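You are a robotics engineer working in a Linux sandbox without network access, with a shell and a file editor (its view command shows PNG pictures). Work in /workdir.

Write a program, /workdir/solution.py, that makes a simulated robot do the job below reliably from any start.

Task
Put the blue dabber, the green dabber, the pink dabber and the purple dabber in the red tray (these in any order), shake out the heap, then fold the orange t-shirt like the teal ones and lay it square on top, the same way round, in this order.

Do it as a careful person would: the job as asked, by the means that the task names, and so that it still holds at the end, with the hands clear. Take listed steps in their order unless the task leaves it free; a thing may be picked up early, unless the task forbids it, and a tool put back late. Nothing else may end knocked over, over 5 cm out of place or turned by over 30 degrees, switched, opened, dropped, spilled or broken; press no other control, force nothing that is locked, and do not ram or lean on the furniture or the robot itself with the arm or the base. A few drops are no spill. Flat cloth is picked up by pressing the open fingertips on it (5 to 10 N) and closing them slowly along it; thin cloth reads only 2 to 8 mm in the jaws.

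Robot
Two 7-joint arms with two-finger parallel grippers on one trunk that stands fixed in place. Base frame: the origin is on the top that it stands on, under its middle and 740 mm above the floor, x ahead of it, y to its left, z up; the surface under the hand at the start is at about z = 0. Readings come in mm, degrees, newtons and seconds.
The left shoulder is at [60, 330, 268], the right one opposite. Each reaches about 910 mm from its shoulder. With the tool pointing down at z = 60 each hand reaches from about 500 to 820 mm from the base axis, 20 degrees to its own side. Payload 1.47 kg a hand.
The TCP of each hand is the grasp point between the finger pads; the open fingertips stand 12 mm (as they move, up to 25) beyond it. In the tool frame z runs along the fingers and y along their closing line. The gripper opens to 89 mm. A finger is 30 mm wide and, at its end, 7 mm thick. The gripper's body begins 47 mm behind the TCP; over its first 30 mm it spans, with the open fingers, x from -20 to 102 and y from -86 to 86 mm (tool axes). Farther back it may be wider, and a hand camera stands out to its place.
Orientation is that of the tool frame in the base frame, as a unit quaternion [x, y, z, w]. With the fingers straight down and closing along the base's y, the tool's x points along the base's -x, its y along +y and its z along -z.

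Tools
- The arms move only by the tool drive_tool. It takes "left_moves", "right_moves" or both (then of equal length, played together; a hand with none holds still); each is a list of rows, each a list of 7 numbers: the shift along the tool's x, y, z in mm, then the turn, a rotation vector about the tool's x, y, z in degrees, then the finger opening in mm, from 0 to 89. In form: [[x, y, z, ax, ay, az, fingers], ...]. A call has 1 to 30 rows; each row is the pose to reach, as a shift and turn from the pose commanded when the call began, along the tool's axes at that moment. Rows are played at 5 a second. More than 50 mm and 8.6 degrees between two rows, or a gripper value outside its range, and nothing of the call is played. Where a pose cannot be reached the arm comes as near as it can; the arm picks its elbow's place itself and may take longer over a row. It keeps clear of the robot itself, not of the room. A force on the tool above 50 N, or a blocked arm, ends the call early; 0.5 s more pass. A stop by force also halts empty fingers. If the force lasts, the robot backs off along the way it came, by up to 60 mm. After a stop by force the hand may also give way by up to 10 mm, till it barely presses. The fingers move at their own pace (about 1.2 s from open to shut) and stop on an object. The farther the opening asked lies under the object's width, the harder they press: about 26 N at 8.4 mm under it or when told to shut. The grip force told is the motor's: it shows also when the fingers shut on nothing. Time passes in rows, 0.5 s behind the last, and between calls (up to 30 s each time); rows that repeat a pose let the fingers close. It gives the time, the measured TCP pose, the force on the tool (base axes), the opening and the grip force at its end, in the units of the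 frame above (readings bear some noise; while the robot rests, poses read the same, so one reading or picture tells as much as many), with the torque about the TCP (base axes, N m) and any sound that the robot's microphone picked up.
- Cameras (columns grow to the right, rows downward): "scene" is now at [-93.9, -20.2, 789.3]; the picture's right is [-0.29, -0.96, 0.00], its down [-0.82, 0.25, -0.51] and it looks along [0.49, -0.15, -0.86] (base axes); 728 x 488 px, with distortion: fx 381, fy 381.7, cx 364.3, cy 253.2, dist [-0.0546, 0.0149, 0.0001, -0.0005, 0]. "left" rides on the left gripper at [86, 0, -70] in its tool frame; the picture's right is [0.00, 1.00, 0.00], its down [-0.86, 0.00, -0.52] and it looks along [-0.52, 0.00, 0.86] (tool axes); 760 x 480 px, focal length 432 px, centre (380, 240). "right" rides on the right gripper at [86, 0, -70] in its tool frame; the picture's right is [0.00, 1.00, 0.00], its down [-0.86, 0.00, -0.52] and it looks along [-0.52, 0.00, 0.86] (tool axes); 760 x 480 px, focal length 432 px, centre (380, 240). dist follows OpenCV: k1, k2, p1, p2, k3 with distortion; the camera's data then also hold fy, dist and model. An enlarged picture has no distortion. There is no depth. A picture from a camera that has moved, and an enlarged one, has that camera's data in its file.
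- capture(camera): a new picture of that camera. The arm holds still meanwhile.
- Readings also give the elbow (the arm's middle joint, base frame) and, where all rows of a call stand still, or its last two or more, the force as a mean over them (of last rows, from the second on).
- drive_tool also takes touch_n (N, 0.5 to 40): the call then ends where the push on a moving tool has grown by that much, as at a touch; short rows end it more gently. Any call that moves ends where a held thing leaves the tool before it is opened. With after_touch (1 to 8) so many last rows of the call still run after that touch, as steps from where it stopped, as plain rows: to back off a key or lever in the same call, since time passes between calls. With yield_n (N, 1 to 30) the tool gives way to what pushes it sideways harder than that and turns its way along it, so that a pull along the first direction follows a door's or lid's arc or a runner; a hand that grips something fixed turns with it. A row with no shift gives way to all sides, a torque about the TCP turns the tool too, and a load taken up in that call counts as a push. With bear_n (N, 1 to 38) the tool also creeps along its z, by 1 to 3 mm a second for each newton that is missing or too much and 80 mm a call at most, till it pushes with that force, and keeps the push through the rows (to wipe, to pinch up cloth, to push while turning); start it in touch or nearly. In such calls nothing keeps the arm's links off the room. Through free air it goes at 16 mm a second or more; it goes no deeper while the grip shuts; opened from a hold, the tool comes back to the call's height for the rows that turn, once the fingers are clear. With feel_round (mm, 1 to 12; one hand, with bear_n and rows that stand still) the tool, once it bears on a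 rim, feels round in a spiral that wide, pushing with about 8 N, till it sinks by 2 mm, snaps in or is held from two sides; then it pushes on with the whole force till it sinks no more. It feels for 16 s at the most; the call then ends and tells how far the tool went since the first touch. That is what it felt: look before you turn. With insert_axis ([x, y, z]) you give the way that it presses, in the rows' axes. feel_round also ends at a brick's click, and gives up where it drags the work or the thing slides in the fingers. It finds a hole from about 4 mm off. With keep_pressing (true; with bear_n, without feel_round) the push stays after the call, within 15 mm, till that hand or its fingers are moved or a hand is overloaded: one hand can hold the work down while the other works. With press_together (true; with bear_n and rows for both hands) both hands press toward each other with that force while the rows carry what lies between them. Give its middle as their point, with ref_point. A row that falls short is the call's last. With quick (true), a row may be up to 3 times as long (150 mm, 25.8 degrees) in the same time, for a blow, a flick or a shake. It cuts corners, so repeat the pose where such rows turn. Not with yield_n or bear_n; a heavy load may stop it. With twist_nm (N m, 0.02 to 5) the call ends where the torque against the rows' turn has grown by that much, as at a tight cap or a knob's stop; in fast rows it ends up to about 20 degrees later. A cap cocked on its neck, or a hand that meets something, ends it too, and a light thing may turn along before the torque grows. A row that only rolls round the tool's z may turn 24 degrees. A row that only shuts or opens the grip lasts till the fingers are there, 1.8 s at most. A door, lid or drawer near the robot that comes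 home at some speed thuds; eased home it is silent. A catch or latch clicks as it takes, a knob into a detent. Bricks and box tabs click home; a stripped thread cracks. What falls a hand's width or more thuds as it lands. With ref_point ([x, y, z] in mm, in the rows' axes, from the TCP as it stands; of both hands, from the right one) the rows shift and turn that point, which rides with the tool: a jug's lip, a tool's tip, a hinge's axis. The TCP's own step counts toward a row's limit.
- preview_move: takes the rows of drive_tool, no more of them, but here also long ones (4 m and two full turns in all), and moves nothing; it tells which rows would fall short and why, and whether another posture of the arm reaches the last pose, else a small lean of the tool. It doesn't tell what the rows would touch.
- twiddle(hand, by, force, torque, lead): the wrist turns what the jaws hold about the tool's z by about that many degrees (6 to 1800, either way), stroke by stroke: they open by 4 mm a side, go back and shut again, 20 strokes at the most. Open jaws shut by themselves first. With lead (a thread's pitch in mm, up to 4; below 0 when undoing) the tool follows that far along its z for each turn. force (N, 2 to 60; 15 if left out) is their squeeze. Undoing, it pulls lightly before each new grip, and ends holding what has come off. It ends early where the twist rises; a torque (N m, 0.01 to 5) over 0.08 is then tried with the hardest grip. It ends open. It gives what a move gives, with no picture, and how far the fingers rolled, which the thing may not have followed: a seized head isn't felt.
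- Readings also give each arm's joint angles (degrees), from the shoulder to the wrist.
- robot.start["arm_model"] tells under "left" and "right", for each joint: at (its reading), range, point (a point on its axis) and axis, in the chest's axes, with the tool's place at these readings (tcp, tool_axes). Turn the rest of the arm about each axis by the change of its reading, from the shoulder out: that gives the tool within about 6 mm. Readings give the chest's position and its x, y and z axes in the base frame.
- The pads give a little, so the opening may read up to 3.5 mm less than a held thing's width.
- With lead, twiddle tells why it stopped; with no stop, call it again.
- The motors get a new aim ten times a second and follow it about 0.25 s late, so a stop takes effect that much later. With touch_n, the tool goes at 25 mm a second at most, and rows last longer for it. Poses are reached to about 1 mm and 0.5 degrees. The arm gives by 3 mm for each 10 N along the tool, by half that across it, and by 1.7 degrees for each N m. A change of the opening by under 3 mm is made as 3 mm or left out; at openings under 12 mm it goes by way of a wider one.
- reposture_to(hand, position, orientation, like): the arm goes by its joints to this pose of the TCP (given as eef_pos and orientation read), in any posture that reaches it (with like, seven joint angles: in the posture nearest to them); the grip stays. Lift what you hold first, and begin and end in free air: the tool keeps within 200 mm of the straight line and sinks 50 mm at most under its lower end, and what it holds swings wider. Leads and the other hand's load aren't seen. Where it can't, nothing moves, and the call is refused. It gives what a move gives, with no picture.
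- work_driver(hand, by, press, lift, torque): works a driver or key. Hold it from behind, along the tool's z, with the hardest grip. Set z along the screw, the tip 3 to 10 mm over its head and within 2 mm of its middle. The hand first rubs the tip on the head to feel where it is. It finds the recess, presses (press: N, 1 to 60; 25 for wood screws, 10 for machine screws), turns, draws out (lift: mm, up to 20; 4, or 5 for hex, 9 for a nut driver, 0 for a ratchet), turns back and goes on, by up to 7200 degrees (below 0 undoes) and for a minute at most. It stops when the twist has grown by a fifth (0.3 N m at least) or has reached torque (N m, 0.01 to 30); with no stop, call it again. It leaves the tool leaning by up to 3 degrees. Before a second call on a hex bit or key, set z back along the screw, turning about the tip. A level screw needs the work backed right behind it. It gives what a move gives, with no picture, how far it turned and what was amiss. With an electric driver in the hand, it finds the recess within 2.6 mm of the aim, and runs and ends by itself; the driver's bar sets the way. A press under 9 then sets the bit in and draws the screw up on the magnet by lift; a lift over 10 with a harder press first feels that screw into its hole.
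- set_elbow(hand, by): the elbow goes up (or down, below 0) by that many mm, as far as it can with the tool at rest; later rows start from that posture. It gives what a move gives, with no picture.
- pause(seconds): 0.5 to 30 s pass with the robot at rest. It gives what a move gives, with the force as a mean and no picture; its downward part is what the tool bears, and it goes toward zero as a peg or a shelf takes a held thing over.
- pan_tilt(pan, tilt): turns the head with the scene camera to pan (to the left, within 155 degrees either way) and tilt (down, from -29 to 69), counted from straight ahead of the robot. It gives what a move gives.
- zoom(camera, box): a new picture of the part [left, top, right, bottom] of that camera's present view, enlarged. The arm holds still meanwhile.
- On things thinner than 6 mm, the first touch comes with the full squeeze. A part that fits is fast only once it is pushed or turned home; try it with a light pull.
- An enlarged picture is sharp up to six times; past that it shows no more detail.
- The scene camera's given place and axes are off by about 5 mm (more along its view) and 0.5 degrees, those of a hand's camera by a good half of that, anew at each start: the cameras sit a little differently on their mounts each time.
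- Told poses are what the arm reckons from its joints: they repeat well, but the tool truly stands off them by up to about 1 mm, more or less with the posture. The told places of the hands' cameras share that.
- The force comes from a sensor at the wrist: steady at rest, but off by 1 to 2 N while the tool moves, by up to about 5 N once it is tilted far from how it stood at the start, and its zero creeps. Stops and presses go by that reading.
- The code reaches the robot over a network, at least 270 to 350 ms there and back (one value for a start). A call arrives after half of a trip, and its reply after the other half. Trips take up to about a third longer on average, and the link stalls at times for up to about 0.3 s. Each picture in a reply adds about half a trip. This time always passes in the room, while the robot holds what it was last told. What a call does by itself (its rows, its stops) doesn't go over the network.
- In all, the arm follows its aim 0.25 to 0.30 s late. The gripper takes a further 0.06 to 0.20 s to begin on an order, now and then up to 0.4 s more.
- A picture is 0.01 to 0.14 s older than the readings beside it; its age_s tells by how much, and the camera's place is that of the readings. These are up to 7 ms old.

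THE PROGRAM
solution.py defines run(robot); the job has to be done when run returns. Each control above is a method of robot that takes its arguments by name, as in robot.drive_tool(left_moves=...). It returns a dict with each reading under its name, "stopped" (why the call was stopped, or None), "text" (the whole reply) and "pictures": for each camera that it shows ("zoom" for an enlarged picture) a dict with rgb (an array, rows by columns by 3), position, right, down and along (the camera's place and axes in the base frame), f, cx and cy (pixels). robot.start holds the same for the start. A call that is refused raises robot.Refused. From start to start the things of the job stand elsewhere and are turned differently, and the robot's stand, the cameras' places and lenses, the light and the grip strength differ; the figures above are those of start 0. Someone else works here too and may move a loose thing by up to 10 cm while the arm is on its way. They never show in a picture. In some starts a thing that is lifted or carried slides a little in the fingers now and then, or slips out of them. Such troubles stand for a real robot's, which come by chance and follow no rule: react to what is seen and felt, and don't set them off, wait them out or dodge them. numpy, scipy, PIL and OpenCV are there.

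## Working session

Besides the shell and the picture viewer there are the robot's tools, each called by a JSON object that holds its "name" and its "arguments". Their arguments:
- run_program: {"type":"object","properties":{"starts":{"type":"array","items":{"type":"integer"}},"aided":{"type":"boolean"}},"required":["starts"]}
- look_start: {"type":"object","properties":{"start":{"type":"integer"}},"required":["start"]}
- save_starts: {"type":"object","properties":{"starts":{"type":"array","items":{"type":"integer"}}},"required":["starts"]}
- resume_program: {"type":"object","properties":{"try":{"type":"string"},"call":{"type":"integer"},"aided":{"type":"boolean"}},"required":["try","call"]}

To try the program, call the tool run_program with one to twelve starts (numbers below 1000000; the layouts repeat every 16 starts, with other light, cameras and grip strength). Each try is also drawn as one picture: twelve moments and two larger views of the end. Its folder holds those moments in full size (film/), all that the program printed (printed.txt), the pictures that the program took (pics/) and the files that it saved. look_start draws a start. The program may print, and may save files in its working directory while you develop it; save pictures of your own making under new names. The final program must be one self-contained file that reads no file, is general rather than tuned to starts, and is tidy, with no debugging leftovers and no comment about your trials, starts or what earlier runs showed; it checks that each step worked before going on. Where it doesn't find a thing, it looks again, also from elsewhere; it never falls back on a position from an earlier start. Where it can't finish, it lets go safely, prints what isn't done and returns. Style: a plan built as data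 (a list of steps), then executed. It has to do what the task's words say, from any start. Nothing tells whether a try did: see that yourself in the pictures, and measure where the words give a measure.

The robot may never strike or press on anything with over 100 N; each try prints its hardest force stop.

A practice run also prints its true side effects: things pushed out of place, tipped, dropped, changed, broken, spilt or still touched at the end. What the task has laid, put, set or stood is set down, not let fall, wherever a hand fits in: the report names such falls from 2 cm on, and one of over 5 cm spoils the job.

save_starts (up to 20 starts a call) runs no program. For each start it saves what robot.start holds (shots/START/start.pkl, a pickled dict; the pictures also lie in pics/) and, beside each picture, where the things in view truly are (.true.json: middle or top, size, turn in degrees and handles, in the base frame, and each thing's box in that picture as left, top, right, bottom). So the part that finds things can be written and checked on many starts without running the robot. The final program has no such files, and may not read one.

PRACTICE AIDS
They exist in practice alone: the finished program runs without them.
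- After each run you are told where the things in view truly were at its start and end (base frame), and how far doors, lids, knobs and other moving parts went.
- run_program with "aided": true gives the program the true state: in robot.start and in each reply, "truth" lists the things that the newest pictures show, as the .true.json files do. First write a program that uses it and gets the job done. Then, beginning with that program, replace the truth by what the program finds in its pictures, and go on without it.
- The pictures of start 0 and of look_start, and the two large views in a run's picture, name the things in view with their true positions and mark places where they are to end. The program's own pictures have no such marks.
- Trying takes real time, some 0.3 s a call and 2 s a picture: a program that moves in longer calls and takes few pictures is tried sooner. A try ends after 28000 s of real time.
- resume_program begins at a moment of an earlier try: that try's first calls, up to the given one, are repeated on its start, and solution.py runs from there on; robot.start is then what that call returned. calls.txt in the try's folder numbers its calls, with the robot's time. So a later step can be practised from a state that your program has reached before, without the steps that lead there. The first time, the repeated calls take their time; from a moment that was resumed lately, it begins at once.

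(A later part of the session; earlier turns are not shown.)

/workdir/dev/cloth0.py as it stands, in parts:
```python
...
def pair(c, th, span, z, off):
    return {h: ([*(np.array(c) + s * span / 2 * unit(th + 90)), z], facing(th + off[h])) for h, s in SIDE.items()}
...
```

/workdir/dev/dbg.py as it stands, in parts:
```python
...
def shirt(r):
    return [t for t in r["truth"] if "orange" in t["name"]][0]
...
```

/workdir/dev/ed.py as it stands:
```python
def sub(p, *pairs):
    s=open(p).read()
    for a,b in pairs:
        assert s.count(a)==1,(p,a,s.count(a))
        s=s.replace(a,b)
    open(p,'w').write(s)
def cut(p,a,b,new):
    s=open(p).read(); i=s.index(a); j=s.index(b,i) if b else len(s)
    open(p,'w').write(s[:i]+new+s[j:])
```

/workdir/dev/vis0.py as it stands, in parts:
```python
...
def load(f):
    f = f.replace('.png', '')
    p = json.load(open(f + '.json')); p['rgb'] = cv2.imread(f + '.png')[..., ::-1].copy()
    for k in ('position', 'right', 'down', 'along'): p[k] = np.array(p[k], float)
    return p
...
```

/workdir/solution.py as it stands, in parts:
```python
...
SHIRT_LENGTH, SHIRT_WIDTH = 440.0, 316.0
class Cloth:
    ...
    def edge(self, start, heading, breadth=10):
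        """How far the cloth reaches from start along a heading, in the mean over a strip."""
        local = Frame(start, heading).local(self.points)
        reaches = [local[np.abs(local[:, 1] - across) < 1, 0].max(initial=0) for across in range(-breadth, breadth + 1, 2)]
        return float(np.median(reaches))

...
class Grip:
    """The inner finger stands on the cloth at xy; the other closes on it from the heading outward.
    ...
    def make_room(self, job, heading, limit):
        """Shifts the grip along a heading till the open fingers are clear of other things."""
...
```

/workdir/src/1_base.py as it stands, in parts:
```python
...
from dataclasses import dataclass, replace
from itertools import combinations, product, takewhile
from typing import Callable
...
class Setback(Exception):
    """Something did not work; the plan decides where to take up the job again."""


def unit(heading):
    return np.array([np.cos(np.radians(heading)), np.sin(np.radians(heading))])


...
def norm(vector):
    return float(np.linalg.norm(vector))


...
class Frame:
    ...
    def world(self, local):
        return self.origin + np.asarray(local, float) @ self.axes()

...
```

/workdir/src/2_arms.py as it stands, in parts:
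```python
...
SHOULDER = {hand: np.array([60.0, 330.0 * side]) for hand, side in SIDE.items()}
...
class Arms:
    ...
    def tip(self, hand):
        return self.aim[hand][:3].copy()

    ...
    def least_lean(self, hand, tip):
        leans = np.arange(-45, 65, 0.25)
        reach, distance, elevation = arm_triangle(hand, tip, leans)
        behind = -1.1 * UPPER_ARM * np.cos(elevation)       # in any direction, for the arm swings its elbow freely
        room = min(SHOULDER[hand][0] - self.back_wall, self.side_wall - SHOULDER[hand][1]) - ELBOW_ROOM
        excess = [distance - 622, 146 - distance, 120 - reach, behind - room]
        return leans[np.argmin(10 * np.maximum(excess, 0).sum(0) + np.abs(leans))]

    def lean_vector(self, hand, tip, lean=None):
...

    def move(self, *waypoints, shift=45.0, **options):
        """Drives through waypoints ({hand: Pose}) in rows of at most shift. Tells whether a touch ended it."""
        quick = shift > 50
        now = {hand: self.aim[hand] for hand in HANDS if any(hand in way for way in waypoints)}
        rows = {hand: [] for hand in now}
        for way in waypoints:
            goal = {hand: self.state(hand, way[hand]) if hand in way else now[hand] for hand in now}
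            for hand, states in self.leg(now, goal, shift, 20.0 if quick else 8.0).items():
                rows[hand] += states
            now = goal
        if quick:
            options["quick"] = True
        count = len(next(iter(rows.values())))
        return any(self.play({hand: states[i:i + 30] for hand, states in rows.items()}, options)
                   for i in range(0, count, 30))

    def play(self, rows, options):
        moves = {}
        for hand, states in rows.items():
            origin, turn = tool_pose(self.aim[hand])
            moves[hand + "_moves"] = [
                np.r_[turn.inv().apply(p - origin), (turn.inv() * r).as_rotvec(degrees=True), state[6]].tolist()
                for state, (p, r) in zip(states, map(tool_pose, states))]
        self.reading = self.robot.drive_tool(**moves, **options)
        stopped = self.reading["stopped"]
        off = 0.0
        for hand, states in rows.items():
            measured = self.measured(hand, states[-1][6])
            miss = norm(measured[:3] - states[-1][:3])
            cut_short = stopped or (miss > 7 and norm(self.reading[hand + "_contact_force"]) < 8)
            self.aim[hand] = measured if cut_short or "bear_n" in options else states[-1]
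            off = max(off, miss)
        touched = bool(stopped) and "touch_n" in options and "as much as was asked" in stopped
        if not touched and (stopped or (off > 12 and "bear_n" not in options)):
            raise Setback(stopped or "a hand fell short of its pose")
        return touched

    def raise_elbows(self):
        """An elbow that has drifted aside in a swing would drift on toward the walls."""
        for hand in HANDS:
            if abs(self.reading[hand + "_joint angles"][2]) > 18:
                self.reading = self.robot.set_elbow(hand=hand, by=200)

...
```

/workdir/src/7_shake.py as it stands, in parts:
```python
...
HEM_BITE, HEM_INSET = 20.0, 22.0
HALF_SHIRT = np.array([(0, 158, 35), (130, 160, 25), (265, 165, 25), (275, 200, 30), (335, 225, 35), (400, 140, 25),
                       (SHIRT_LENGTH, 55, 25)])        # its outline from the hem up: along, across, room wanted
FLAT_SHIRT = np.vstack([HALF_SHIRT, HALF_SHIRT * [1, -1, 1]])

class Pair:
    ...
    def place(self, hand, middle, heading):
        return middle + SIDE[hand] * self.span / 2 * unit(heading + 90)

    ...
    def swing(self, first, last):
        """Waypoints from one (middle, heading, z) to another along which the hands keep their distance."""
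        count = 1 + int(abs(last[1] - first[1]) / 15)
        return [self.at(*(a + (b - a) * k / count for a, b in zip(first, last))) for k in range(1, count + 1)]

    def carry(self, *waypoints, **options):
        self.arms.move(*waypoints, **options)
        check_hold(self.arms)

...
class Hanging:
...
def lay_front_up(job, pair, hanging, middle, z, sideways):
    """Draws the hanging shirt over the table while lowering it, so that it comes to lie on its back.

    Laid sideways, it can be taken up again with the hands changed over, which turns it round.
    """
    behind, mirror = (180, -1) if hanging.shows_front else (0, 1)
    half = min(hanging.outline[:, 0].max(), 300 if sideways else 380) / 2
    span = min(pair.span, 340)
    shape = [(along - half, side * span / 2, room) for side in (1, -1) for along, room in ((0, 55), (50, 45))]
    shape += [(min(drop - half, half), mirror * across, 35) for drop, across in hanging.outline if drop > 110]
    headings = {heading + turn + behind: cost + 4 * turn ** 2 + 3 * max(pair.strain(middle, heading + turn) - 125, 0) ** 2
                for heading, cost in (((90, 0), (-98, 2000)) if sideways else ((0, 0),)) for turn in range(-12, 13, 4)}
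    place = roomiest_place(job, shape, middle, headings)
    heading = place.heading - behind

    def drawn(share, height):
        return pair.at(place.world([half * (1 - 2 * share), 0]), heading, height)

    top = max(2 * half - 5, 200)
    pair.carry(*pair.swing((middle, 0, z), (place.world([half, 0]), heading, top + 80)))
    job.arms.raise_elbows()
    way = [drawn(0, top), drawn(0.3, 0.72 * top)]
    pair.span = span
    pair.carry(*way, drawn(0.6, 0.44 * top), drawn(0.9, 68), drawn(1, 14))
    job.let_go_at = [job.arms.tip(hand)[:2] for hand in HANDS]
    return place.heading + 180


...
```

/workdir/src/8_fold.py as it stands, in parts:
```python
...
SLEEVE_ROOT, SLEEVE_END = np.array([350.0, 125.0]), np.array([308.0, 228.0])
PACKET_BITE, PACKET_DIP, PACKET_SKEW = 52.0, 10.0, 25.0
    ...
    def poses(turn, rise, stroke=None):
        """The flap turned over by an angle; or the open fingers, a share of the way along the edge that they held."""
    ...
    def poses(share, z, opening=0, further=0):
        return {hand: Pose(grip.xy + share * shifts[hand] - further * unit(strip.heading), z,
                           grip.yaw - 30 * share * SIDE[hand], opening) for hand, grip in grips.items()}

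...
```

```bash
cd /workdir && cat src/8_fold.py src/9_plan.py; cat dev/lib.py dev/sheet.py
```

```text
# ------------------------------------------------------------------------------------------- folding

HALF_WIDTH = FOLDED_SIZE[1] / 2 - 3     # the fold itself takes up a little
SLEEVE_ROOT, SLEEVE_END = np.array([350.0, 125.0]), np.array([308.0, 228.0])
PACKET_BITE, PACKET_DIP, PACKET_SKEW = 52.0, 10.0, 25.0
CARRY_Z = 250.0


def see_flat_shirt(job, folded=()):
    cloth = see_shirt(job)
    shirt = flat_shirt(cloth, job.heading, folded)
    if not shirt:
        draw("bad", cloth.map, cloth.mask)  #DEV
        raise Setback("the shirt does not lie straight and flat")
    job.heading = shirt.heading
    return cloth, shirt


def smooth_sleeves(job):
    """Strokes both sleeves outward, just above the cloth, which unrolls a cuff that has fallen back."""
    arms = job.arms
    cloth, shirt = see_flat_shirt(job)
    ways = {}
    for hand, side in SIDE.items():
        line = shirt.world(np.linspace(SLEEVE_ROOT, SLEEVE_END, 28) * [1, side])
        heading = heading_of(line[-1] - line[0])
        free = list(takewhile(lambda xy: Grip(xy, heading, 0, 0).room(job) > -3, line))
        yaw = heading + 90 + easiest_half_turns(hand, [(line[0], heading + 90)])
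        if free:
            ways[hand] = [Pose(xy, z, yaw) for xy, z in ((free[0], HOVER), (free[0], 35), (free[0], 6), (free[-1], 6), (free[-1], HOVER))]
            arms.travel(hand, ways[hand][0])
    draw("smooth", cloth.map, cloth.mask, dots=[p.xy for w in ways.values() for p in w])  #DEV
    if ways and not cloth.has_moved(job.eyes):
        above, near, root, end, away = (dict(zip(ways, poses)) for poses in zip(*ways.values()))
        arms.move(above, near)
        if not arms.move(root, touch_n=6):
            arms.move(end, shift=12)
        arms.move({hand: arms.pose(hand, z=HOVER) for hand in away})


def fold_side(job, side, folded):
    """Folds one side in with its sleeve: one hand takes it near the hem, the other at the sleeve."""
    arms = job.arms
    cloth, shirt = see_flat_shirt(job, folded)
    outward = shirt.heading + 90 * side
    grips, edges = {}, {}
    for hand, along, bite in (("left", 50, 22), ("right", SHIRT_LENGTH - 108, 30)):
        edges[hand] = shirt.world([along, side * cloth.edge(shirt.world([along, 0]), outward)])
        grips[hand] = Grip(edges[hand] - bite * unit(outward), outward, 180 + shirt.heading, 36).make_room(job, outward + 180, 70)
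    draw("side", cloth.map, cloth.mask, [shirt.world([[0, -HALF_WIDTH], [440, -HALF_WIDTH], [440, HALF_WIDTH], [0, HALF_WIDTH]])], [g.xy for g in grips.values()])  #DEV
    pinch(job, cloth, grips, z=5)

    def poses(turn, rise, stroke=None):
        """The flap turned over by an angle; or the open fingers, a share of the way along the edge that they held."""
        result = {}
        for hand, grip in grips.items():
            along, across = shirt.local(grip.xy)
            flap = side * across - HALF_WIDTH
            further, opening = (0, 0) if stroke is None else (6 + stroke * (8 + 1.2 * norm(grip.xy - edges[hand])), 20)
            across = HALF_WIDTH + 4 + (flap - 4) * np.cos(turn) - further
            result[hand] = Pose(shirt.world([along, side * across]), rise + 0.8 * flap * np.sin(turn), grip.yaw, opening)
        return result

    arms.move(*[poses(turn, 3 + 3 * turn) for turn in np.linspace(0, np.pi, 9)[1:]])
    check_hold(arms)
    arms.move(*[poses(np.pi, 13, 0)] * 3)
    arms.move(poses(np.pi, 15, 1), poses(np.pi, 70, 1.2), shift=15)


def fold_in_half(job):
    """Takes the strip by its shoulders and lays them on the hem."""
    arms = job.arms
    cloth, strip = see_flat_shirt(job, (1, -1))
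    grips, landing = {}, {}
    for hand, side in SIDE.items():
        upper, lower = (strip.world([SHIRT_LENGTH / 2, side * (cloth.edge(strip.world([along, 0]), strip.heading + 90 * side) - 24)])
                        for along in (SHIRT_LENGTH - 60, 50))
        grips[hand] = Grip(upper + (cloth.edge(upper, strip.heading) - 26) * unit(strip.heading),
                           strip.heading, strip.heading + 180 + 90 * side).make_room(job, strip.heading - 90 * side, 20)
        landing[hand] = lower - (cloth.edge(lower, strip.heading + 180) - 24) * unit(strip.heading)
    draw("half", cloth.map, cloth.mask, [], [g.xy for g in grips.values()] + list(landing.values()))  #DEV
    aimed = {hand: grip.xy for hand, grip in grips.items()}
    pinch(job, cloth, grips, z=6)
    shifts = {hand: landing[hand] + aimed[hand] - 2 * grip.xy for hand, grip in grips.items()}

    def poses(share, z, opening=0, further=0):
        return {hand: Pose(grip.xy + share * shifts[hand] - further * unit(strip.heading), z,
                           grip.yaw - 30 * share * SIDE[hand], opening) for hand, grip in grips.items()}

    arms.move(*[poses((1 - np.cos(t)) / 2, 3 + 18 * t / np.pi + 140 * np.sin(t)) for t in np.linspace(0, np.pi, 15)[1:]])
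    check_hold(arms)
    arms.move(*[poses(1, 21, 24, 6)] * 3)
    arms.move(poses(1, 20, 24, 42), poses(1, 80, 24, 42), shift=15)


def see_packet(job, near, heading, z):
    """The folded shirt and its box, if it is square and of the pile's size, with the print on top at the fold."""
    cloth = Cloth(job.eyes, near - 200, near + 200, z)
    packet = bounding_box(cloth.points, heading, 0.2)
    water = packet.local(cloth.map.points(cloth.map.named("blue") & cloth.mask)).mean(0) if cloth.shows_print else (0, 0)
    filled = cv2.contourArea(cv2.convexHull(cloth.outline.astype(np.float32))) / packet.size.prod()
    note("packet", packet.origin, round(packet.heading, 1), packet.size, "water", water, "filled", round(filled, 3))  #DEV
    draw("packet", cloth.map, cloth.mask, [packet.corners(), job.pile.corners()])  #DEV
    if np.abs(packet.size - FOLDED_SIZE).max() > 24 or filled < 0.88 or water[0] < 50 or abs(water[1]) > 22:
        raise Setback("the shirt is not folded neatly")
    return cloth, packet


def packet_grips(frame, width, dip=0.0):
    """Grips at the two corners of the packet's collar end; the frame lies between them."""
    return {hand: Grip(frame.world([0, side * (width / 2 - 33)]), frame.heading + 180 - PACKET_SKEW * side,
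                       frame.heading + 180 + (90 - PACKET_SKEW) * side, 72, dip=dip) for hand, side in SIDE.items()}


def lift_packet(job):
    """Pinches all layers at the collar end and lifts the packet till it hangs. Gives its box and the grips."""
    arms = job.arms
    for deeper in (0, 8, 16):
        cloth, packet = see_packet(job, see_shirt(job).middle, job.heading, 12)
        bite = PACKET_BITE + deeper
        grips = packet_grips(Frame(packet.world([bite - packet.size[0] / 2, 0]), packet.heading), packet.size[1], PACKET_DIP)
        pinch(job, cloth, grips, z=16, force=9, thickness=4)

        def poses(along, z, opening=0):
            return {hand: replace(grip, xy=grip.xy + along * unit(packet.heading)).pose(z, opening) for hand, grip in grips.items()}

        arms.move(poses(5, 40), poses(55, 120), poses(55, 120))
        check_hold(arms)
        now = job.eyes.map(*cloth.window)
        beneath = packet.world(list(product(np.arange(20, 40, 2) - packet.size[0] / 2, range(-90, 91, 4))))
        note("left behind", now.sample(now.orange() & ~now.black(), beneath).mean())  #DEV
        draw("lifted", now, now.orange() & ~now.black(), [beneath[[0, 45, -1, -46]]])  #DEV
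        if now.sample(now.orange() & ~now.black(), beneath).mean() < 0.2:
            arms.move(poses(135, 185), poses(150, CARRY_Z))
            check_hold(arms)
            return packet, grips
        arms.move(poses(5, 40), poses(0, 16), *[poses(0, 16, opening) for opening in (24, 48, 72, 72, 72)], poses(0, 60, 72))
    raise Setback("the fingers do not get hold of all layers")


def lay_on_pile(job):
    """Carries the hanging packet to the pile's far end and drapes it on the pile from there."""
    arms = job.arms
    survey_things(job)
    packet, grips = lift_packet(job)
    drop = packet.size[0] / 2 - np.mean([packet.local(grip.xy)[0] for grip in grips.values()])

    def poses(place, along, z, opening=0):
        """The hands as they would hold the packet if it lay at that place, shifted along it."""
        turn = place.heading - packet.heading
        return {hand: Grip(place.world(packet.local(grip.xy) + [along, 0]), grip.outward + turn, grip.yaw + turn).pose(z, opening)
                for hand, grip in grips.items()}

    for _ in range(3):
        pile = job.pile
        way = [poses(Frame(packet.origin + k * (pile.origin - packet.origin), packet.heading + k * (pile.heading - packet.heading)),
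                     drop - 10, CARRY_Z) for k in np.linspace(0, 1, 7)]
        arms.move(*way[1:])
        check_hold(arms)
        now = see_pile(job, pile.origin)
        if now and np.abs(now.corners() - pile.corners()).max() < 12:
            break
        arms.move(*way[-2::-1])
        find_pile(job)
    else:
        raise Setback("the pile does not stay in place")
    arms.raise_elbows()
    low = PILE_HEIGHT + 10
    arms.move(*[poses(pile, 2 + (drop - 12) * (1 - np.sin(t)), low + (drop - 28) * np.cos(t)) for t in np.linspace(0, np.pi / 2, 10)])
    arms.move(*[poses(pile, 2, low, opening) for opening in (24, 36, 48, 60, 72, 72)], poses(pile, 2, low + 24, 72), poses(pile, 2, 150, 72))


def check_pile(job):
    job.arms.park()
    pile = job.pile
    _, packet = see_packet(job, pile.origin, pile.heading, PILE_HEIGHT + 10)
    note("final", pile.local(packet.corners()) - pile.local(pile.corners()))  #DEV
    if np.abs(pile.local(packet.corners()) - pile.local(pile.corners())).max() > 24:
        raise Setback("the shirt does not lie square on the pile")


# ------------------------------------------------------------------------------------------ the plan

@dataclass
class Step:
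    name: str
    action: Callable
    arguments: tuple = ()
    back_to: str = None     # where to take up the job if this step fails; left out, the step is tried again
    tries: int = 4


SHAKE = "shake out the heap and lay the shirt flat"
PLAN = [
    Step("look round", survey_room),
    Step("calibrate the scene camera", calibrate_scene_camera),
    *[Step(f"put the {colour} dabber in the red tray", stow_dabber, (colour,)) for colour in DABBERS],
    Step("see that all dabbers are in the tray", check_dabbers),
    Step(SHAKE, shake_out, tries=8),
    Step("smooth out the sleeves", smooth_sleeves, (), SHAKE),
    Step("fold in the left side", fold_side, (1, ()), SHAKE),
    Step("fold in the right side", fold_side, (-1, (1,)), SHAKE),
    Step("fold the shirt in half", fold_in_half, (), SHAKE),
    Step("lay it on the teal pile", lay_on_pile, (), SHAKE),
    Step("see that it lies square on the pile", check_pile, (), SHAKE),
    Step("see that the dabbers are still in the tray", check_dabbers),
]


def set_down(job):
    """Brings what the hands hold down to the table: cloth is drawn out along the free lane."""
    arms = job.arms
    full = holding(arms)
    if any(arms.width(hand) > 14 for hand in full):
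        arms.move({hand: arms.pose(hand, z=LYING_GRIP_Z) for hand in full}, touch_n=3)
    elif any(arms.tip(hand)[2] > 40 for hand in full):
        arms.move({hand: arms.pose(hand, z=max(arms.tip(hand)[2], 250)) for hand in HANDS})
        arms.park([hand for hand in HANDS if hand not in full])
        middle = np.mean([arms.tip(hand)[:2] for hand in full], axis=0)
        lane, reach = free_middle(job), 150 - abs(arms.tip(full[0])[0] - middle[0])
        arms.move(*[{hand: arms.pose(hand, xy=arms.tip(hand)[:2] - middle + lane + [ahead, 0], z=z) for hand in full}
                    for ahead, z in ((0, 520), (reach, 480), (-reach, 100), (-reach, 25))])


def open_hands(job):
    arms = job.arms
    arms.move(*[{hand: arms.pose(hand, opening=min(max(arms.width(hand) + 14, 30), 60)) for hand in HANDS}] * 4)


def let_go(job):
    """Sets down what is held, opens the hands and takes them away; each part is tried even if another fails."""
    for part in (set_down, open_hands, lambda job: job.arms.park()):
        try:
            part(job)
        except (Setback, job.arms.robot.Refused) as trouble:
            print(f"while letting go: {trouble}")


def execute(job, plan):
    names = [step.name for step in plan]
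    failures = dict.fromkeys(names, 0)
    index = 0
    while index < len(plan):
        step = plan[index]
        try:
            note("STEP", step.name)  #DEV
            step.action(job, *step.arguments)
            index += 1
        except (Setback, job.arms.robot.Refused) as trouble:
            print(f"{step.name}: {trouble}")
            note("SETBACK", trouble)  #DEV
            let_go(job)
            failures[step.name] += 1
            if failures[step.name] >= step.tries:
                print("Not done: " + "; ".join(names[index:]))
                return
            index = names.index(step.back_to or step.name)


def run(robot):
    execute(Job(robot), PLAN)
# loads the src modules for offline tests
import glob, json, os, sys, cv2, numpy as np
sys.path.insert(0, '/workdir/dev')
for f in sorted(glob.glob('/workdir/src/[0-9]*.py')):
    exec(compile(open(f).read(), f, 'exec'))
from vis0 import load, save, top
np.set_printoptions(suppress=True, precision=1, linewidth=220)
QUIET = [False]
def note(*x):
    if not QUIET[0]: print("   ", *x)
DRAWN = []
def draw(name, m, mask=None, lines=(), dots=(), text=""):
    im = np.ascontiguousarray(m.rgb[..., ::-1])
    if mask is not None:
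        cs, _ = cv2.findContours(mask.astype(np.uint8), cv2.RETR_LIST, cv2.CHAIN_APPROX_NONE)
        cv2.drawContours(im, cs, -1, (0, 160, 0), 1)
    for l in lines:
        cv2.polylines(im, [np.round((m.high - np.array(l))[:, ::-1]).astype(np.int32)], True, (255, 0, 0), 1)
    for k, d in enumerate(dots):
        cv2.circle(im, tuple(int(v) for v in (m.high - d)[::-1]), 4, (255, 0, 255) if k else (0, 0, 0), -1)
    cv2.putText(im, text, (3, im.shape[0] - 8), 0, 0.6, (0, 0, 0), 2)
    DRAWN.append(im)
def sheet(name, cols, w, ims=None):
    ims = [cv2.resize(i, (w, int(i.shape[0] * w / i.shape[1])), interpolation=cv2.INTER_AREA) for i in (ims or DRAWN)]
    h = max(i.shape[0] for i in ims); rows = (len(ims) + cols - 1) // cols
    S = np.zeros((rows * h, cols * w, 3), np.uint8)
    for k, im in enumerate(ims): S[(k // cols) * h:(k // cols) * h + im.shape[0], (k % cols) * w:(k % cols + 1) * w] = im
    cv2.imwrite(f'/workdir/pics/{name}.png', S); DRAWN.clear()
def truth(n):
    out = {}
    for f in glob.glob(f'/workdir/shots/{n % 16}/pics/*.true.json'):
        for o in json.load(open(f))['things']: out[o['name']] = o
    return out
import pickle
PILES={0:(365,315,118),1:(332,339,80),2:(381,364,62),3:(475,351,69),4:(369,358,62),5:(349,259,102),6:(448,339,116),7:(381,295,89),8:(436,324,74),9:(402,303,69),12:(433,380,67),14:(442,321,91)}
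def run_views(d, kind='zoom'):
    fix, fe = pickle.load(open(glob.glob(f'/workdir/runs/{d}/k*_fix.pkl')[0],'rb'))
    return [(f, fix, fe) for f in sorted(glob.glob(f'/workdir/runs/{d}/pics/*{kind}.png'))]
class E:
    def __init__(s,v): s.v=v
    def map(s,low,high,z): return Map(s.v,z,low,high)
def shirt_views(d):
    """see_shirt pictures of a run (arms parked): first of each pair with the same window"""
    last=-9
    for f,fix,fe in run_views(d):
        p=load(f); v=View(p,fix)
        c=v.on_plane(np.array(v.hue.shape[::-1])/2,0); w=norm(v.on_plane([0,244],0)-v.on_plane([727,244],0))
        if abs(c[1])<30 and w>650:
            try: cl=Cloth(E(v),(30,-340),(fe+30,340))
            except Setback: continue
            white=(cl.map.saturation<0.2)[60:-200,150:-150].mean()+cl.map.black()[60:-200,150:-150].mean()
            if white<0.04 or len(cl.points)>130000: yield f,cl
import sys, glob, cv2, numpy as np
# usage: sheet.py out cols width files...
out, cols, w = sys.argv[1], int(sys.argv[2]), int(sys.argv[3])
ims = []
for f in sys.argv[4:]:
    im = cv2.imread(f)
    im = cv2.resize(im, (w, int(im.shape[0] * w / im.shape[1])), interpolation=cv2.INTER_AREA)
    p = f.split('/')
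    lab = ([q for q in p if 'start' in q] or [''])[0].replace('_start', '/') + ' ' + p[-1][:-4]
    cv2.putText(im, lab, (3, 14), 0, 0.45, (0, 0, 0), 3); cv2.putText(im, lab, (3, 14), 0, 0.45, (255, 255, 255), 1)
    ims.append(im)
h = max(i.shape[0] for i in ims)
rows = (len(ims) + cols - 1) // cols
S = np.zeros((rows * h, cols * w, 3), np.uint8)
for k, im in enumerate(ims):
    S[(k // cols) * h:(k // cols) * h + im.shape[0], (k % cols) * w:(k % cols + 1) * w] = im
cv2.imwrite('/workdir/pics/' + out + '.png', S)
```

```bash
cd /workdir && for s in 48 50 51 55 57 61 63; do echo "== $s"; grep -n -B6 -m1 SETBACK runs/018_start$s/log.txt | cut -c1-330; done; echo; grep -n -E "lay_front_up|place" runs/016_start0/log.txt runs/016_start7/log.txt | cut -c1-330
```

```text
== 48
100-#89 drive carry t=151/318 |l [329,178,466] w4.8 F[0,-2,0] e[16,408] j-14,-142 |r [329,-243,468] w3.9 F[0,3,0] e[-31,-375] j-4,21  touch
101-    span 420.95025863653217
102-#90 drive carry t=154/346 |l [330,166,470] w4.8 F[0,-1,0] e[21,399] j-13,-142 |r [331,-236,470] w3.6 F[0,1,0] e[-29,-369] j-2,21 
103-    print 630 [[318.0, 206.0], [46.0, 244.0], [8.0, 212.0], [0.0, -174.0], [14.0, -198.0], [300.0, -86.0]]
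104-    place (np.float64(27.0), Frame(origin=array([330., -5.]), heading=270))
105-#92 drive carry t=159/387 |l [130,-141,402] w4.8 F[1,0,-1] e[74,271] j39,-10 |r [531,-156,400] w3.6 F[-1,0,0] e[141,-298] j-4,-70 left hand out of reach, approached as far as the arm can: row 14 (row 14: the arm would meet the other arm; short by 13.0 mm and 3.0 degrees)
106:    SETBACK a hand fell short of its pose
== 50
167-    STEP fold in the right side
168-#153 drive park t=273/854 |l [145,16,142] w19.7 F[0,1,0] e[21,380] j12,70 |r [424,-79,143] w20.4 F[0,0,0] e[109,-296] j-2,35 
169-#154 repos park t=275/856 |r [430,-380,296] w20.4 F[0,0,0] e[7,-324] j-1,-8 
170-#155 repos park t=278/859 |l [430,379,295] w19.7 F[0,0,0] e[8,324] j-0,-7 
171-    truth [[106, -148, 12], [124, 55, 16], [455, -3, 17], [433, -233, 8]] neck [513.0, -55.0, 8.0] open 0.64 top 35.0 mid [327.0, -46.0, 8.0] corners [[534, -19], [123, 110], [99, -144], [424, -241]]
172-    flat? [107.7 22. ] -11.3 hem 16 widths [243.1 235.4 223.7 213.2] top [-13.4 -30.5 10.8 -20.5] beyond [-5.8]
173:    SETBACK the shirt does not lie straight and flat
== 51
99-#89 drive carry t=150/280 |l [330,202,467] w4.9 F[1,-3,0] e[-8,392] j-8,-150 |r [329,-222,467] w3.2 F[0,3,0] e[-28,-366] j-0,22  touch
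100-    span 424.15068865143485
101-#90 drive carry t=152/308 |l [330,192,470] w4.9 F[1,-1,0] e[-3,388] j-7,-149 |r [331,-212,471] w3.2 F[0,1,0] e[-25,-361] j2,23 
102-    print 604 [[326.0, 208.0], [48.0, 248.0], [8.0, 214.0], [0.0, -182.0], [20.0, -208.0], [298.0, -86.0]]
103-    place (np.float64(0.75), Frame(origin=array([330., -5.]), heading=270))
104-#92 drive carry t=157/365 |l [130,-140,402] w4.1 F[1,-1,0] e[76,274] j58,-10 |r [533,-156,401] w3.2 F[-1,0,0] e[144,-298] j-2,-70 left hand out of reach, approached as far as the arm can: row 14 (row 14: the arm would meet the other arm; short by 17.0 mm and 3.0 degrees)
105:    SETBACK a hand fell short of its pose
== 55
101-#89 drive carry t=145/307 |l [329,234,466] w4.3 F[1,-2,0] e[-12,410] j-13,-151 |r [331,-193,468] w2.8 F[0,3,0] e[-13,-370] j-1,27  touch
102-    span 426.7018170880383
103-#90 drive carry t=147/331 |l [330,223,470] w4.3 F[0,-1,0] e[-7,406] j-12,-150 |r [331,-183,469] w2.8 F[0,1,0] e[-11,-365] j1,28 
104-    print 613 [[324.0, 206.0], [48.0, 252.0], [10.0, 218.0], [12.0, -198.0], [304.0, -84.0]]
105-    place (np.float64(48.141740006706364), Frame(origin=array([340., -10.]), heading=270))
106-#92 drive carry t=152/372 |l [139,-125,406] w4.3 F[1,0,0] e[60,283] j52,-18 |r [544,-161,399] w2.8 F[-1,0,0] e[153,-294] j-5,-71 left hand out of reach, approached as far as the arm can: row 14 (row 14: the arm would meet the other arm; short by 36.0 mm and 6.0 degrees)
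107:    SETBACK a hand fell short of its pose
== 57
100-#89 drive carry t=147/281 |l [327,172,466] w4.3 F[0,-2,0] e[8,395] j-9,-144 |r [330,-251,467] w3.1 F[0,2,0] e[-35,-373] j-4,18  touch
101-    span 422.8588693652998
102-#90 drive carry t=150/305 |l [331,162,471] w4.3 F[0,-1,0] e[14,387] j-9,-144 |r [331,-242,470] w3.1 F[0,1,0] e[-31,-366] j-2,20 
103-    print 475 [[316.0, 202.0], [44.0, 242.0], [8.0, 210.0], [0.0, -178.0], [18.0, -206.0], [300.0, -84.0]]
104-    place (np.float64(78.5765605378871), Frame(origin=array([350., -20.]), heading=270))
105-#92 drive carry t=155/368 |l [151,-131,406] w4.0 F[0,0,0] e[73,276] j41,-18 |r [548,-184,404] w3.1 F[-1,0,0] e[155,-302] j2,-66 left hand out of reach, approached as far as the arm can: row 13 (row 13: the arm would meet the other arm; short by 7.0 mm and 1.0 degrees)
106:    SETBACK a hand fell short of its pose
== 61
100-#89 drive carry t=150/272 |l [331,204,466] w4.8 F[0,-3,0] e[-1,400] j-11,-148 |r [330,-222,467] w2.4 F[-1,2,-1] e[-22,-376] j-3,24  touch
101-    span 425.90217918943426
102-#90 drive carry t=153/300 |l [330,193,471] w4.8 F[0,-1,0] e[2,396] j-10,-148 |r [330,-213,471] w2.4 F[0,0,-1] e[-20,-374] j-2,25 
103-    print 585 [[324.0, 202.0], [46.0, 248.0], [10.0, 220.0], [0.0, -194.0], [16.0, -204.0], [292.0, -94.0]]
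104-    place (np.float64(0.75), Frame(origin=array([330., -5.]), heading=270))
105-#92 drive carry t=157/349 |l [128,-128,405] w4.8 F[1,0,0] e[61,283] j52,-15 |r [534,-156,401] w2.4 F[-2,-1,0] e[144,-296] j-6,-70 left hand out of reach, approached as far as the arm can: row 14 (row 14: the arm would meet the other arm; short by 26.0 mm and 5.0 degrees)
106:    SETBACK a hand fell short of its pose
== 63
106-#95 drive carry t=155/340 |l [330,153,470] w4.1 F[0,-1,0] e[10,373] j-3,-145 |r [330,-252,470] w3.0 F[0,1,0] e[-38,-363] j-1,17 
107-    print 604 [[310.0, 196.0], [42.0, 240.0], [6.0, 210.0], [0.0, -180.0], [20.0, -206.0], [296.0, -92.0]]
108-    place (np.float64(350.55343052033015), Frame(origin=array([360., -45.]), heading=262))
109-#97 drive carry t=159/388 |l [140,-163,399] w4.1 F[1,0,0] e[101,248] j49,-12 |r [539,-222,400] w3.0 F[-1,0,0] e[134,-318] j16,-68 
110-#98 set_e raise_elbows t=161/398 |l [140,-164,399] w4.1 F[1,0,0] e[101,248] j49,-12 left hand out of reach, approached as far as the arm can: row 1
111-#99 drive carry t=163/417 |l [140,-163,358] w4.1 F[0,0,0] e[93,257] j48,-14 |r [539,-223,320] w3.0 F[-1,0,0] e[132,-347] j74,-63 left hand out of reach, approached as far as the arm can: row 2 (row 2: the arm would meet the other arm; short by 39.0 mm and 0.0 degrees)
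112:    SETBACK a hand fell short of its pose

runs/016_start0/log.txt:28:    place (np.float64(27.0), Frame(origin=array([330.,  -5.]), heading=270))
runs/016_start0/log.txt:50:    place (np.float64(0.75), Frame(origin=array([330., -40.]), heading=180))
runs/016_start7/log.txt:28:    place (np.float64(46.26126490249221), Frame(origin=array([340., -10.]), heading=270))
runs/016_start7/log.txt:39:    place (np.float64(2002.6004282024176), Frame(origin=array([120.,  10.]), heading=-12))
```

```bash
cd /workdir && ls runs/018_start62 runs/018_start62/film | head -70; cat runs/018_start62/printed.txt | head
```

```text
runs/018_start62:
calls.txt
d02_corners.png
d03_hem.png
d04_smooth.png
d05_side.png
d06_side.png
d07_half.png
d08_packet.png
d09_lifted.png
d10_packet.png
d99_side.png
film
film.png
k01_fix.pkl
log.txt
pics
printed.txt
solution.py

runs/018_start62/film:
00_0s.png
01_15s.png
02_40s.png
03_63s.png
04_87s.png
05_111s.png
06_131s.png
07_165s.png
08_199s.png
09_250s.png
10_312s.png
11_388s.png
```

```bash
cd /workdir && cat > /tmp/e.py <<'EOF'
exec(open('dev/ed.py').read())
sub('src/1_base.py',
('''    """Something did not work; the plan decides where to take up the job again."""
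''','''    """Something did not work; the step may be tried again."""


class Disorder(Setback):
    """The shirt does not lie as a step needs it, so the work has to be taken up again further back."""
'''),
('combinations, product, takewhile','combinations, product'))
sub('src/2_arms.py',
('''        return leans[np.argmin(10 * np.maximum(excess, 0).sum(0) + np.abs(leans))]
''','''        crowded = max(290 - norm(tip[:2] - SHOULDER[hand] * [1, -1]), 0) * np.clip((tip[2] - 130) / 130, 0, 1)
        wished = min(0.3 * crowded, 30)                     # keeps the wrist off the other upper arm
        return leans[np.argmin(10 * np.maximum(excess, 0).sum(0) + np.abs(leans - wished))]
'''),
('''    def move(self, *waypoints, shift=45.0, **options):
        """Drives through waypoints ({hand: Pose}) in rows of at most shift. Tells whether a touch ended it."""''',
'''    def move(self, *waypoints, shift=45.0, within=12.0, **options):
        """Drives through waypoints ({hand: Pose}) in rows of at most shift, and has to end within that of the last.

        Tells whether a touch ended it.
        """'''),
('''rows.items()}, options)
''','''rows.items()}, within, options)
'''),
('def play(self, rows, options)','def play(self, rows, within, options)'),
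('(off > 12 and','(off > within and'))
sub('src/7_shake.py',
('''HALF_SHIRT = np.array([(0, 158, 35), (130, 160, 25), (265, 165, 25), (275, 200, 30), (335, 225, 35), (400, 140, 25),
                       (SHIRT_LENGTH, 55, 25)])        # its outline from the hem up: along, across, room wanted
''','''HALF_SHIRT = np.array([(0, 158, 35), (130, 160, 25), (255, 200, 30), (318, 239, 40), (345, 205, 30), (400, 140, 25),
                       (SHIRT_LENGTH, 55, 25)])        # its outline from the hem up: along, across, room wanted
'''),
('''    pair.carry(*pair.swing((middle, 0, z), (place.world([half, 0]), heading, top + 80)))
    job.arms.raise_elbows()
    way = [drawn(0, top), drawn(0.3, 0.72 * top)]
''','''    pair.carry(*pair.swing((middle, 0, z), (place.origin, heading, z)), within=40)
    job.arms.raise_elbows()
    way = [drawn(0, top + 80), drawn(0, top), drawn(0.3, 0.72 * top)]
'''))
cut('src/8_fold.py','def smooth_sleeves','def fold_side','')
sub('src/8_fold.py',
('SLEEVE_ROOT, SLEEVE_END = np.array([350.0, 125.0]), np.array([308.0, 228.0])\n',''),
('PACKET_BITE, PACKET_DIP, PACKET_SKEW = 52.0, 10.0, 25.0','PACKET_BITE, PACKET_OPENING, PACKET_DIP, PACKET_SKEW = 60.0, 82.0, 10.0, 25.0'),
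('raise Setback("the shirt does not lie straight and flat")','raise Disorder("the shirt does not lie straight and flat")'),
('raise Setback("the shirt is not folded neatly")','raise Disorder("the shirt is not folded neatly")'),
('raise Setback("the shirt does not lie square on the pile")','raise Disorder("the shirt does not lie square on the pile")'),
('''    grips, edges = {}, {}
''','''    grips = {}
'''),
('''        edges[hand] = shirt.world([along, side * cloth.edge(shirt.world([along, 0]), outward)])
        grips[hand] = Grip(edges[hand] - bite * unit(outward), outward, 180 + shirt.heading, 36).make_room(job, outward + 180, 70)
''','''        xy = shirt.world([along, side * (cloth.edge(shirt.world([along, 0]), outward) - bite)])
        grips[hand] = Grip(xy, outward, 180 + shirt.heading, 36).make_room(job, outward + 180, 70)
'''),
('''    def poses(turn, rise, stroke=None):
        """The flap turned over by an angle; or the open fingers, a share of the way along the edge that they held."""
''','''    def poses(turn, rise, opening=0, further=0):
        """The flap turned over by an angle."""
'''),
('''            further, opening = (0, 0) if stroke is None else (6 + stroke * (8 + 1.2 * norm(grip.xy - edges[hand])), 20)
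''',''),
('''    arms.move(*[poses(np.pi, 13, 0)] * 3)
    arms.move(poses(np.pi, 15, 1), poses(np.pi, 70, 1.2), shift=15)
''','''    arms.move(*[poses(np.pi, 14, 20, 6)] * 3)
    arms.move(poses(np.pi, 16, 20, 30), poses(np.pi, 70, 20, 36), shift=15)
'''),
('''    arms.move(*[poses(1, 21, 24, 6)] * 3)
    arms.move(poses(1, 20, 24, 42), poses(1, 80, 24, 42), shift=15)
''','''    arms.move(*[poses(1, 22, 24, 6)] * 3)
    arms.move(poses(1, 24, 24, 32), poses(1, 80, 24, 36), shift=15)
'''),
('* side, 72, dip=dip)','* side, PACKET_OPENING, dip=dip)'),
('''for opening in (24, 48, 72, 72, 72)], poses(0, 60, 72))''','''for opening in OPENING_UP], poses(0, 60, PACKET_OPENING))'''),
('''for opening in (24, 36, 48, 60, 72, 72)], poses(pile, 2, low + 24, 72), poses(pile, 2, 150, 72))''','''for opening in OPENING_UP],
              poses(pile, 2, low + 24, PACKET_OPENING), poses(pile, 2, 150, PACKET_OPENING))'''),
('CARRY_Z = 250.0\n','OPENING_UP = (*np.linspace(24, PACKET_OPENING, 6), PACKET_OPENING)\nCARRY_Z = 250.0\n'),
)
EOF
python3 /tmp/e.py; grep -n -A22 "def fold_side" runs/016_start1/solution.py | tail -12; grep -n -B2 -A4 "poses(np.pi" runs/016_start1/solution.py;  grep -n -A26 "def fold_in_half" runs/016_start1/solution.py
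```

```text
1182-
1183-    def poses(turn, rise, further=0, opening=0):
1184-        result = {}
1185-        for hand, grip in grips.items():
1186-            along, across = shirt.local(grip.xy)
1187-            flap = side * across - HALF_WIDTH
1188-            across = HALF_WIDTH + 4 + (flap - 4) * np.cos(turn) - further
1189-            result[hand] = Pose(shirt.world([along, side * across]), rise + 0.8 * flap * np.sin(turn), grip.yaw, opening)
1190-        return result
1191-
1192-    arms.move(*[poses(turn, 3 + 3 * turn) for turn in np.linspace(0, np.pi, 9)[1:]])
1193-    check_hold(arms)
1192-    arms.move(*[poses(turn, 3 + 3 * turn) for turn in np.linspace(0, np.pi, 9)[1:]])
1193-    check_hold(arms)
1194:    arms.move(*[poses(np.pi, 14, 6, 20)] * 3)
1195:    arms.move(poses(np.pi, 16, 36, 20), poses(np.pi, 70, 46, 20), shift=15)
1196-
1197-
1198-def fold_in_half(job):
1199-    """Takes the strip by its shoulders and lays them on the hem."""
1198:def fold_in_half(job):
1199-    """Takes the strip by its shoulders and lays them on the hem."""
1200-    arms = job.arms
1201-    cloth = see_shirt(job)
1202-    strip = bounding_box(cloth.points, job.shirt.heading)
1203-    note("strip", strip)  #DEV
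1204-    grips, landing = {}, {}
1205-    for hand, side in SIDE.items():
1206-        def beside(along):
1207-            return strip.world([0, side * (cloth.edge(strip.world([along, 0]), strip.heading + 90 * side) - 24)])
1208-        upper, lower = beside(SHIRT_LENGTH / 2 - 60), beside(50 - SHIRT_LENGTH / 2)
1209-        grips[hand] = Grip(upper + (cloth.edge(upper, strip.heading) - 26) * unit(strip.heading),
1210-                           strip.heading, strip.heading + 180 + 90 * side)
1211-        landing[hand] = lower - (cloth.edge(lower, strip.heading + 180) - 24) * unit(strip.heading)
1212-    draw("half", cloth.map, cloth.mask, [strip.corners()], [g.xy for g in grips.values()] + list(landing.values()))  #DEV
1213-    pinch(job, cloth, grips, z=6)
1214-
1215-    def poses(share, z, opening=0, further=0):
1216-        return {hand: Pose(grip.xy + share * (landing[hand] - grip.xy) - further * unit(strip.heading), z,
1217-                           grip.yaw - 30 * share * SIDE[hand], opening) for hand, grip in grips.items()}
1218-
1219-    arms.move(*[poses((1 - np.cos(t)) / 2, 3 + 18 * t / np.pi + 140 * np.sin(t)) for t in np.linspace(0, np.pi, 15)[1:]])
1220-    check_hold(arms)
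1221-    arms.move(*[poses(1, 22, 24, 6)] * 3)
1222-    arms.move(poses(1, 24, 24, 30), poses(1, 80, 24, 35), shift=15)
1223-
1224-
```

```bash
cd /workdir && python3 dev/sheet.py a 4 380 runs/018_start{52,56,62}/d08_packet.png runs/016_start1/d*packet.png runs/018_start{56,62}/d10_packet.png  runs/016_start5/d*packet.png; cat shots/0/pics/*scene.true.json | python3 -c "
import json,sys
for t in json.load(sys.stdin)['things']:
    if 'shirt' in t['name'] or 'pile' in t['name']: print(t)"
```

```text
{'name': 'orange t-shirt', 'centre': [305.0, -37.0, 33.0], 'corners': [[400.0, -90.0, 30.0], [302.0, 54.0, 4.0], [200.0, 26.0, 4.0], [291.0, -144.0, 8.0]], 'top_z': 116.0, 'own_corners': [[231.0, -35.0, 2.0], [295.0, -30.0, 2.0], [346.0, -134.0, 1.0], [248.0, 41.0, 1.0]], 'lies_open': 0.2, 'neck': [394.0, -54.0, 2.0], 'box': [282, 237, 368, 334]}
{'name': 'folded teal t-shirt', 'centre': [365.0, 315.0, 31.0], 'size': [189.0, 229.0, 21.0], 'yaw': 118.0, 'tilt': 0, 'foot_top_z': [21.0, 42.0], 'box': [103, 246, 215, 356]}
{'name': 'grey shirt tray', 'centre': [98.0, -604.0, 43.0], 'size': [240.0, 310.0, 85.0], 'yaw': 88.0, 'tilt': 0, 'foot_top_z': [0.0, 85.0], 'box': [550, 226, 696, 376]}
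```

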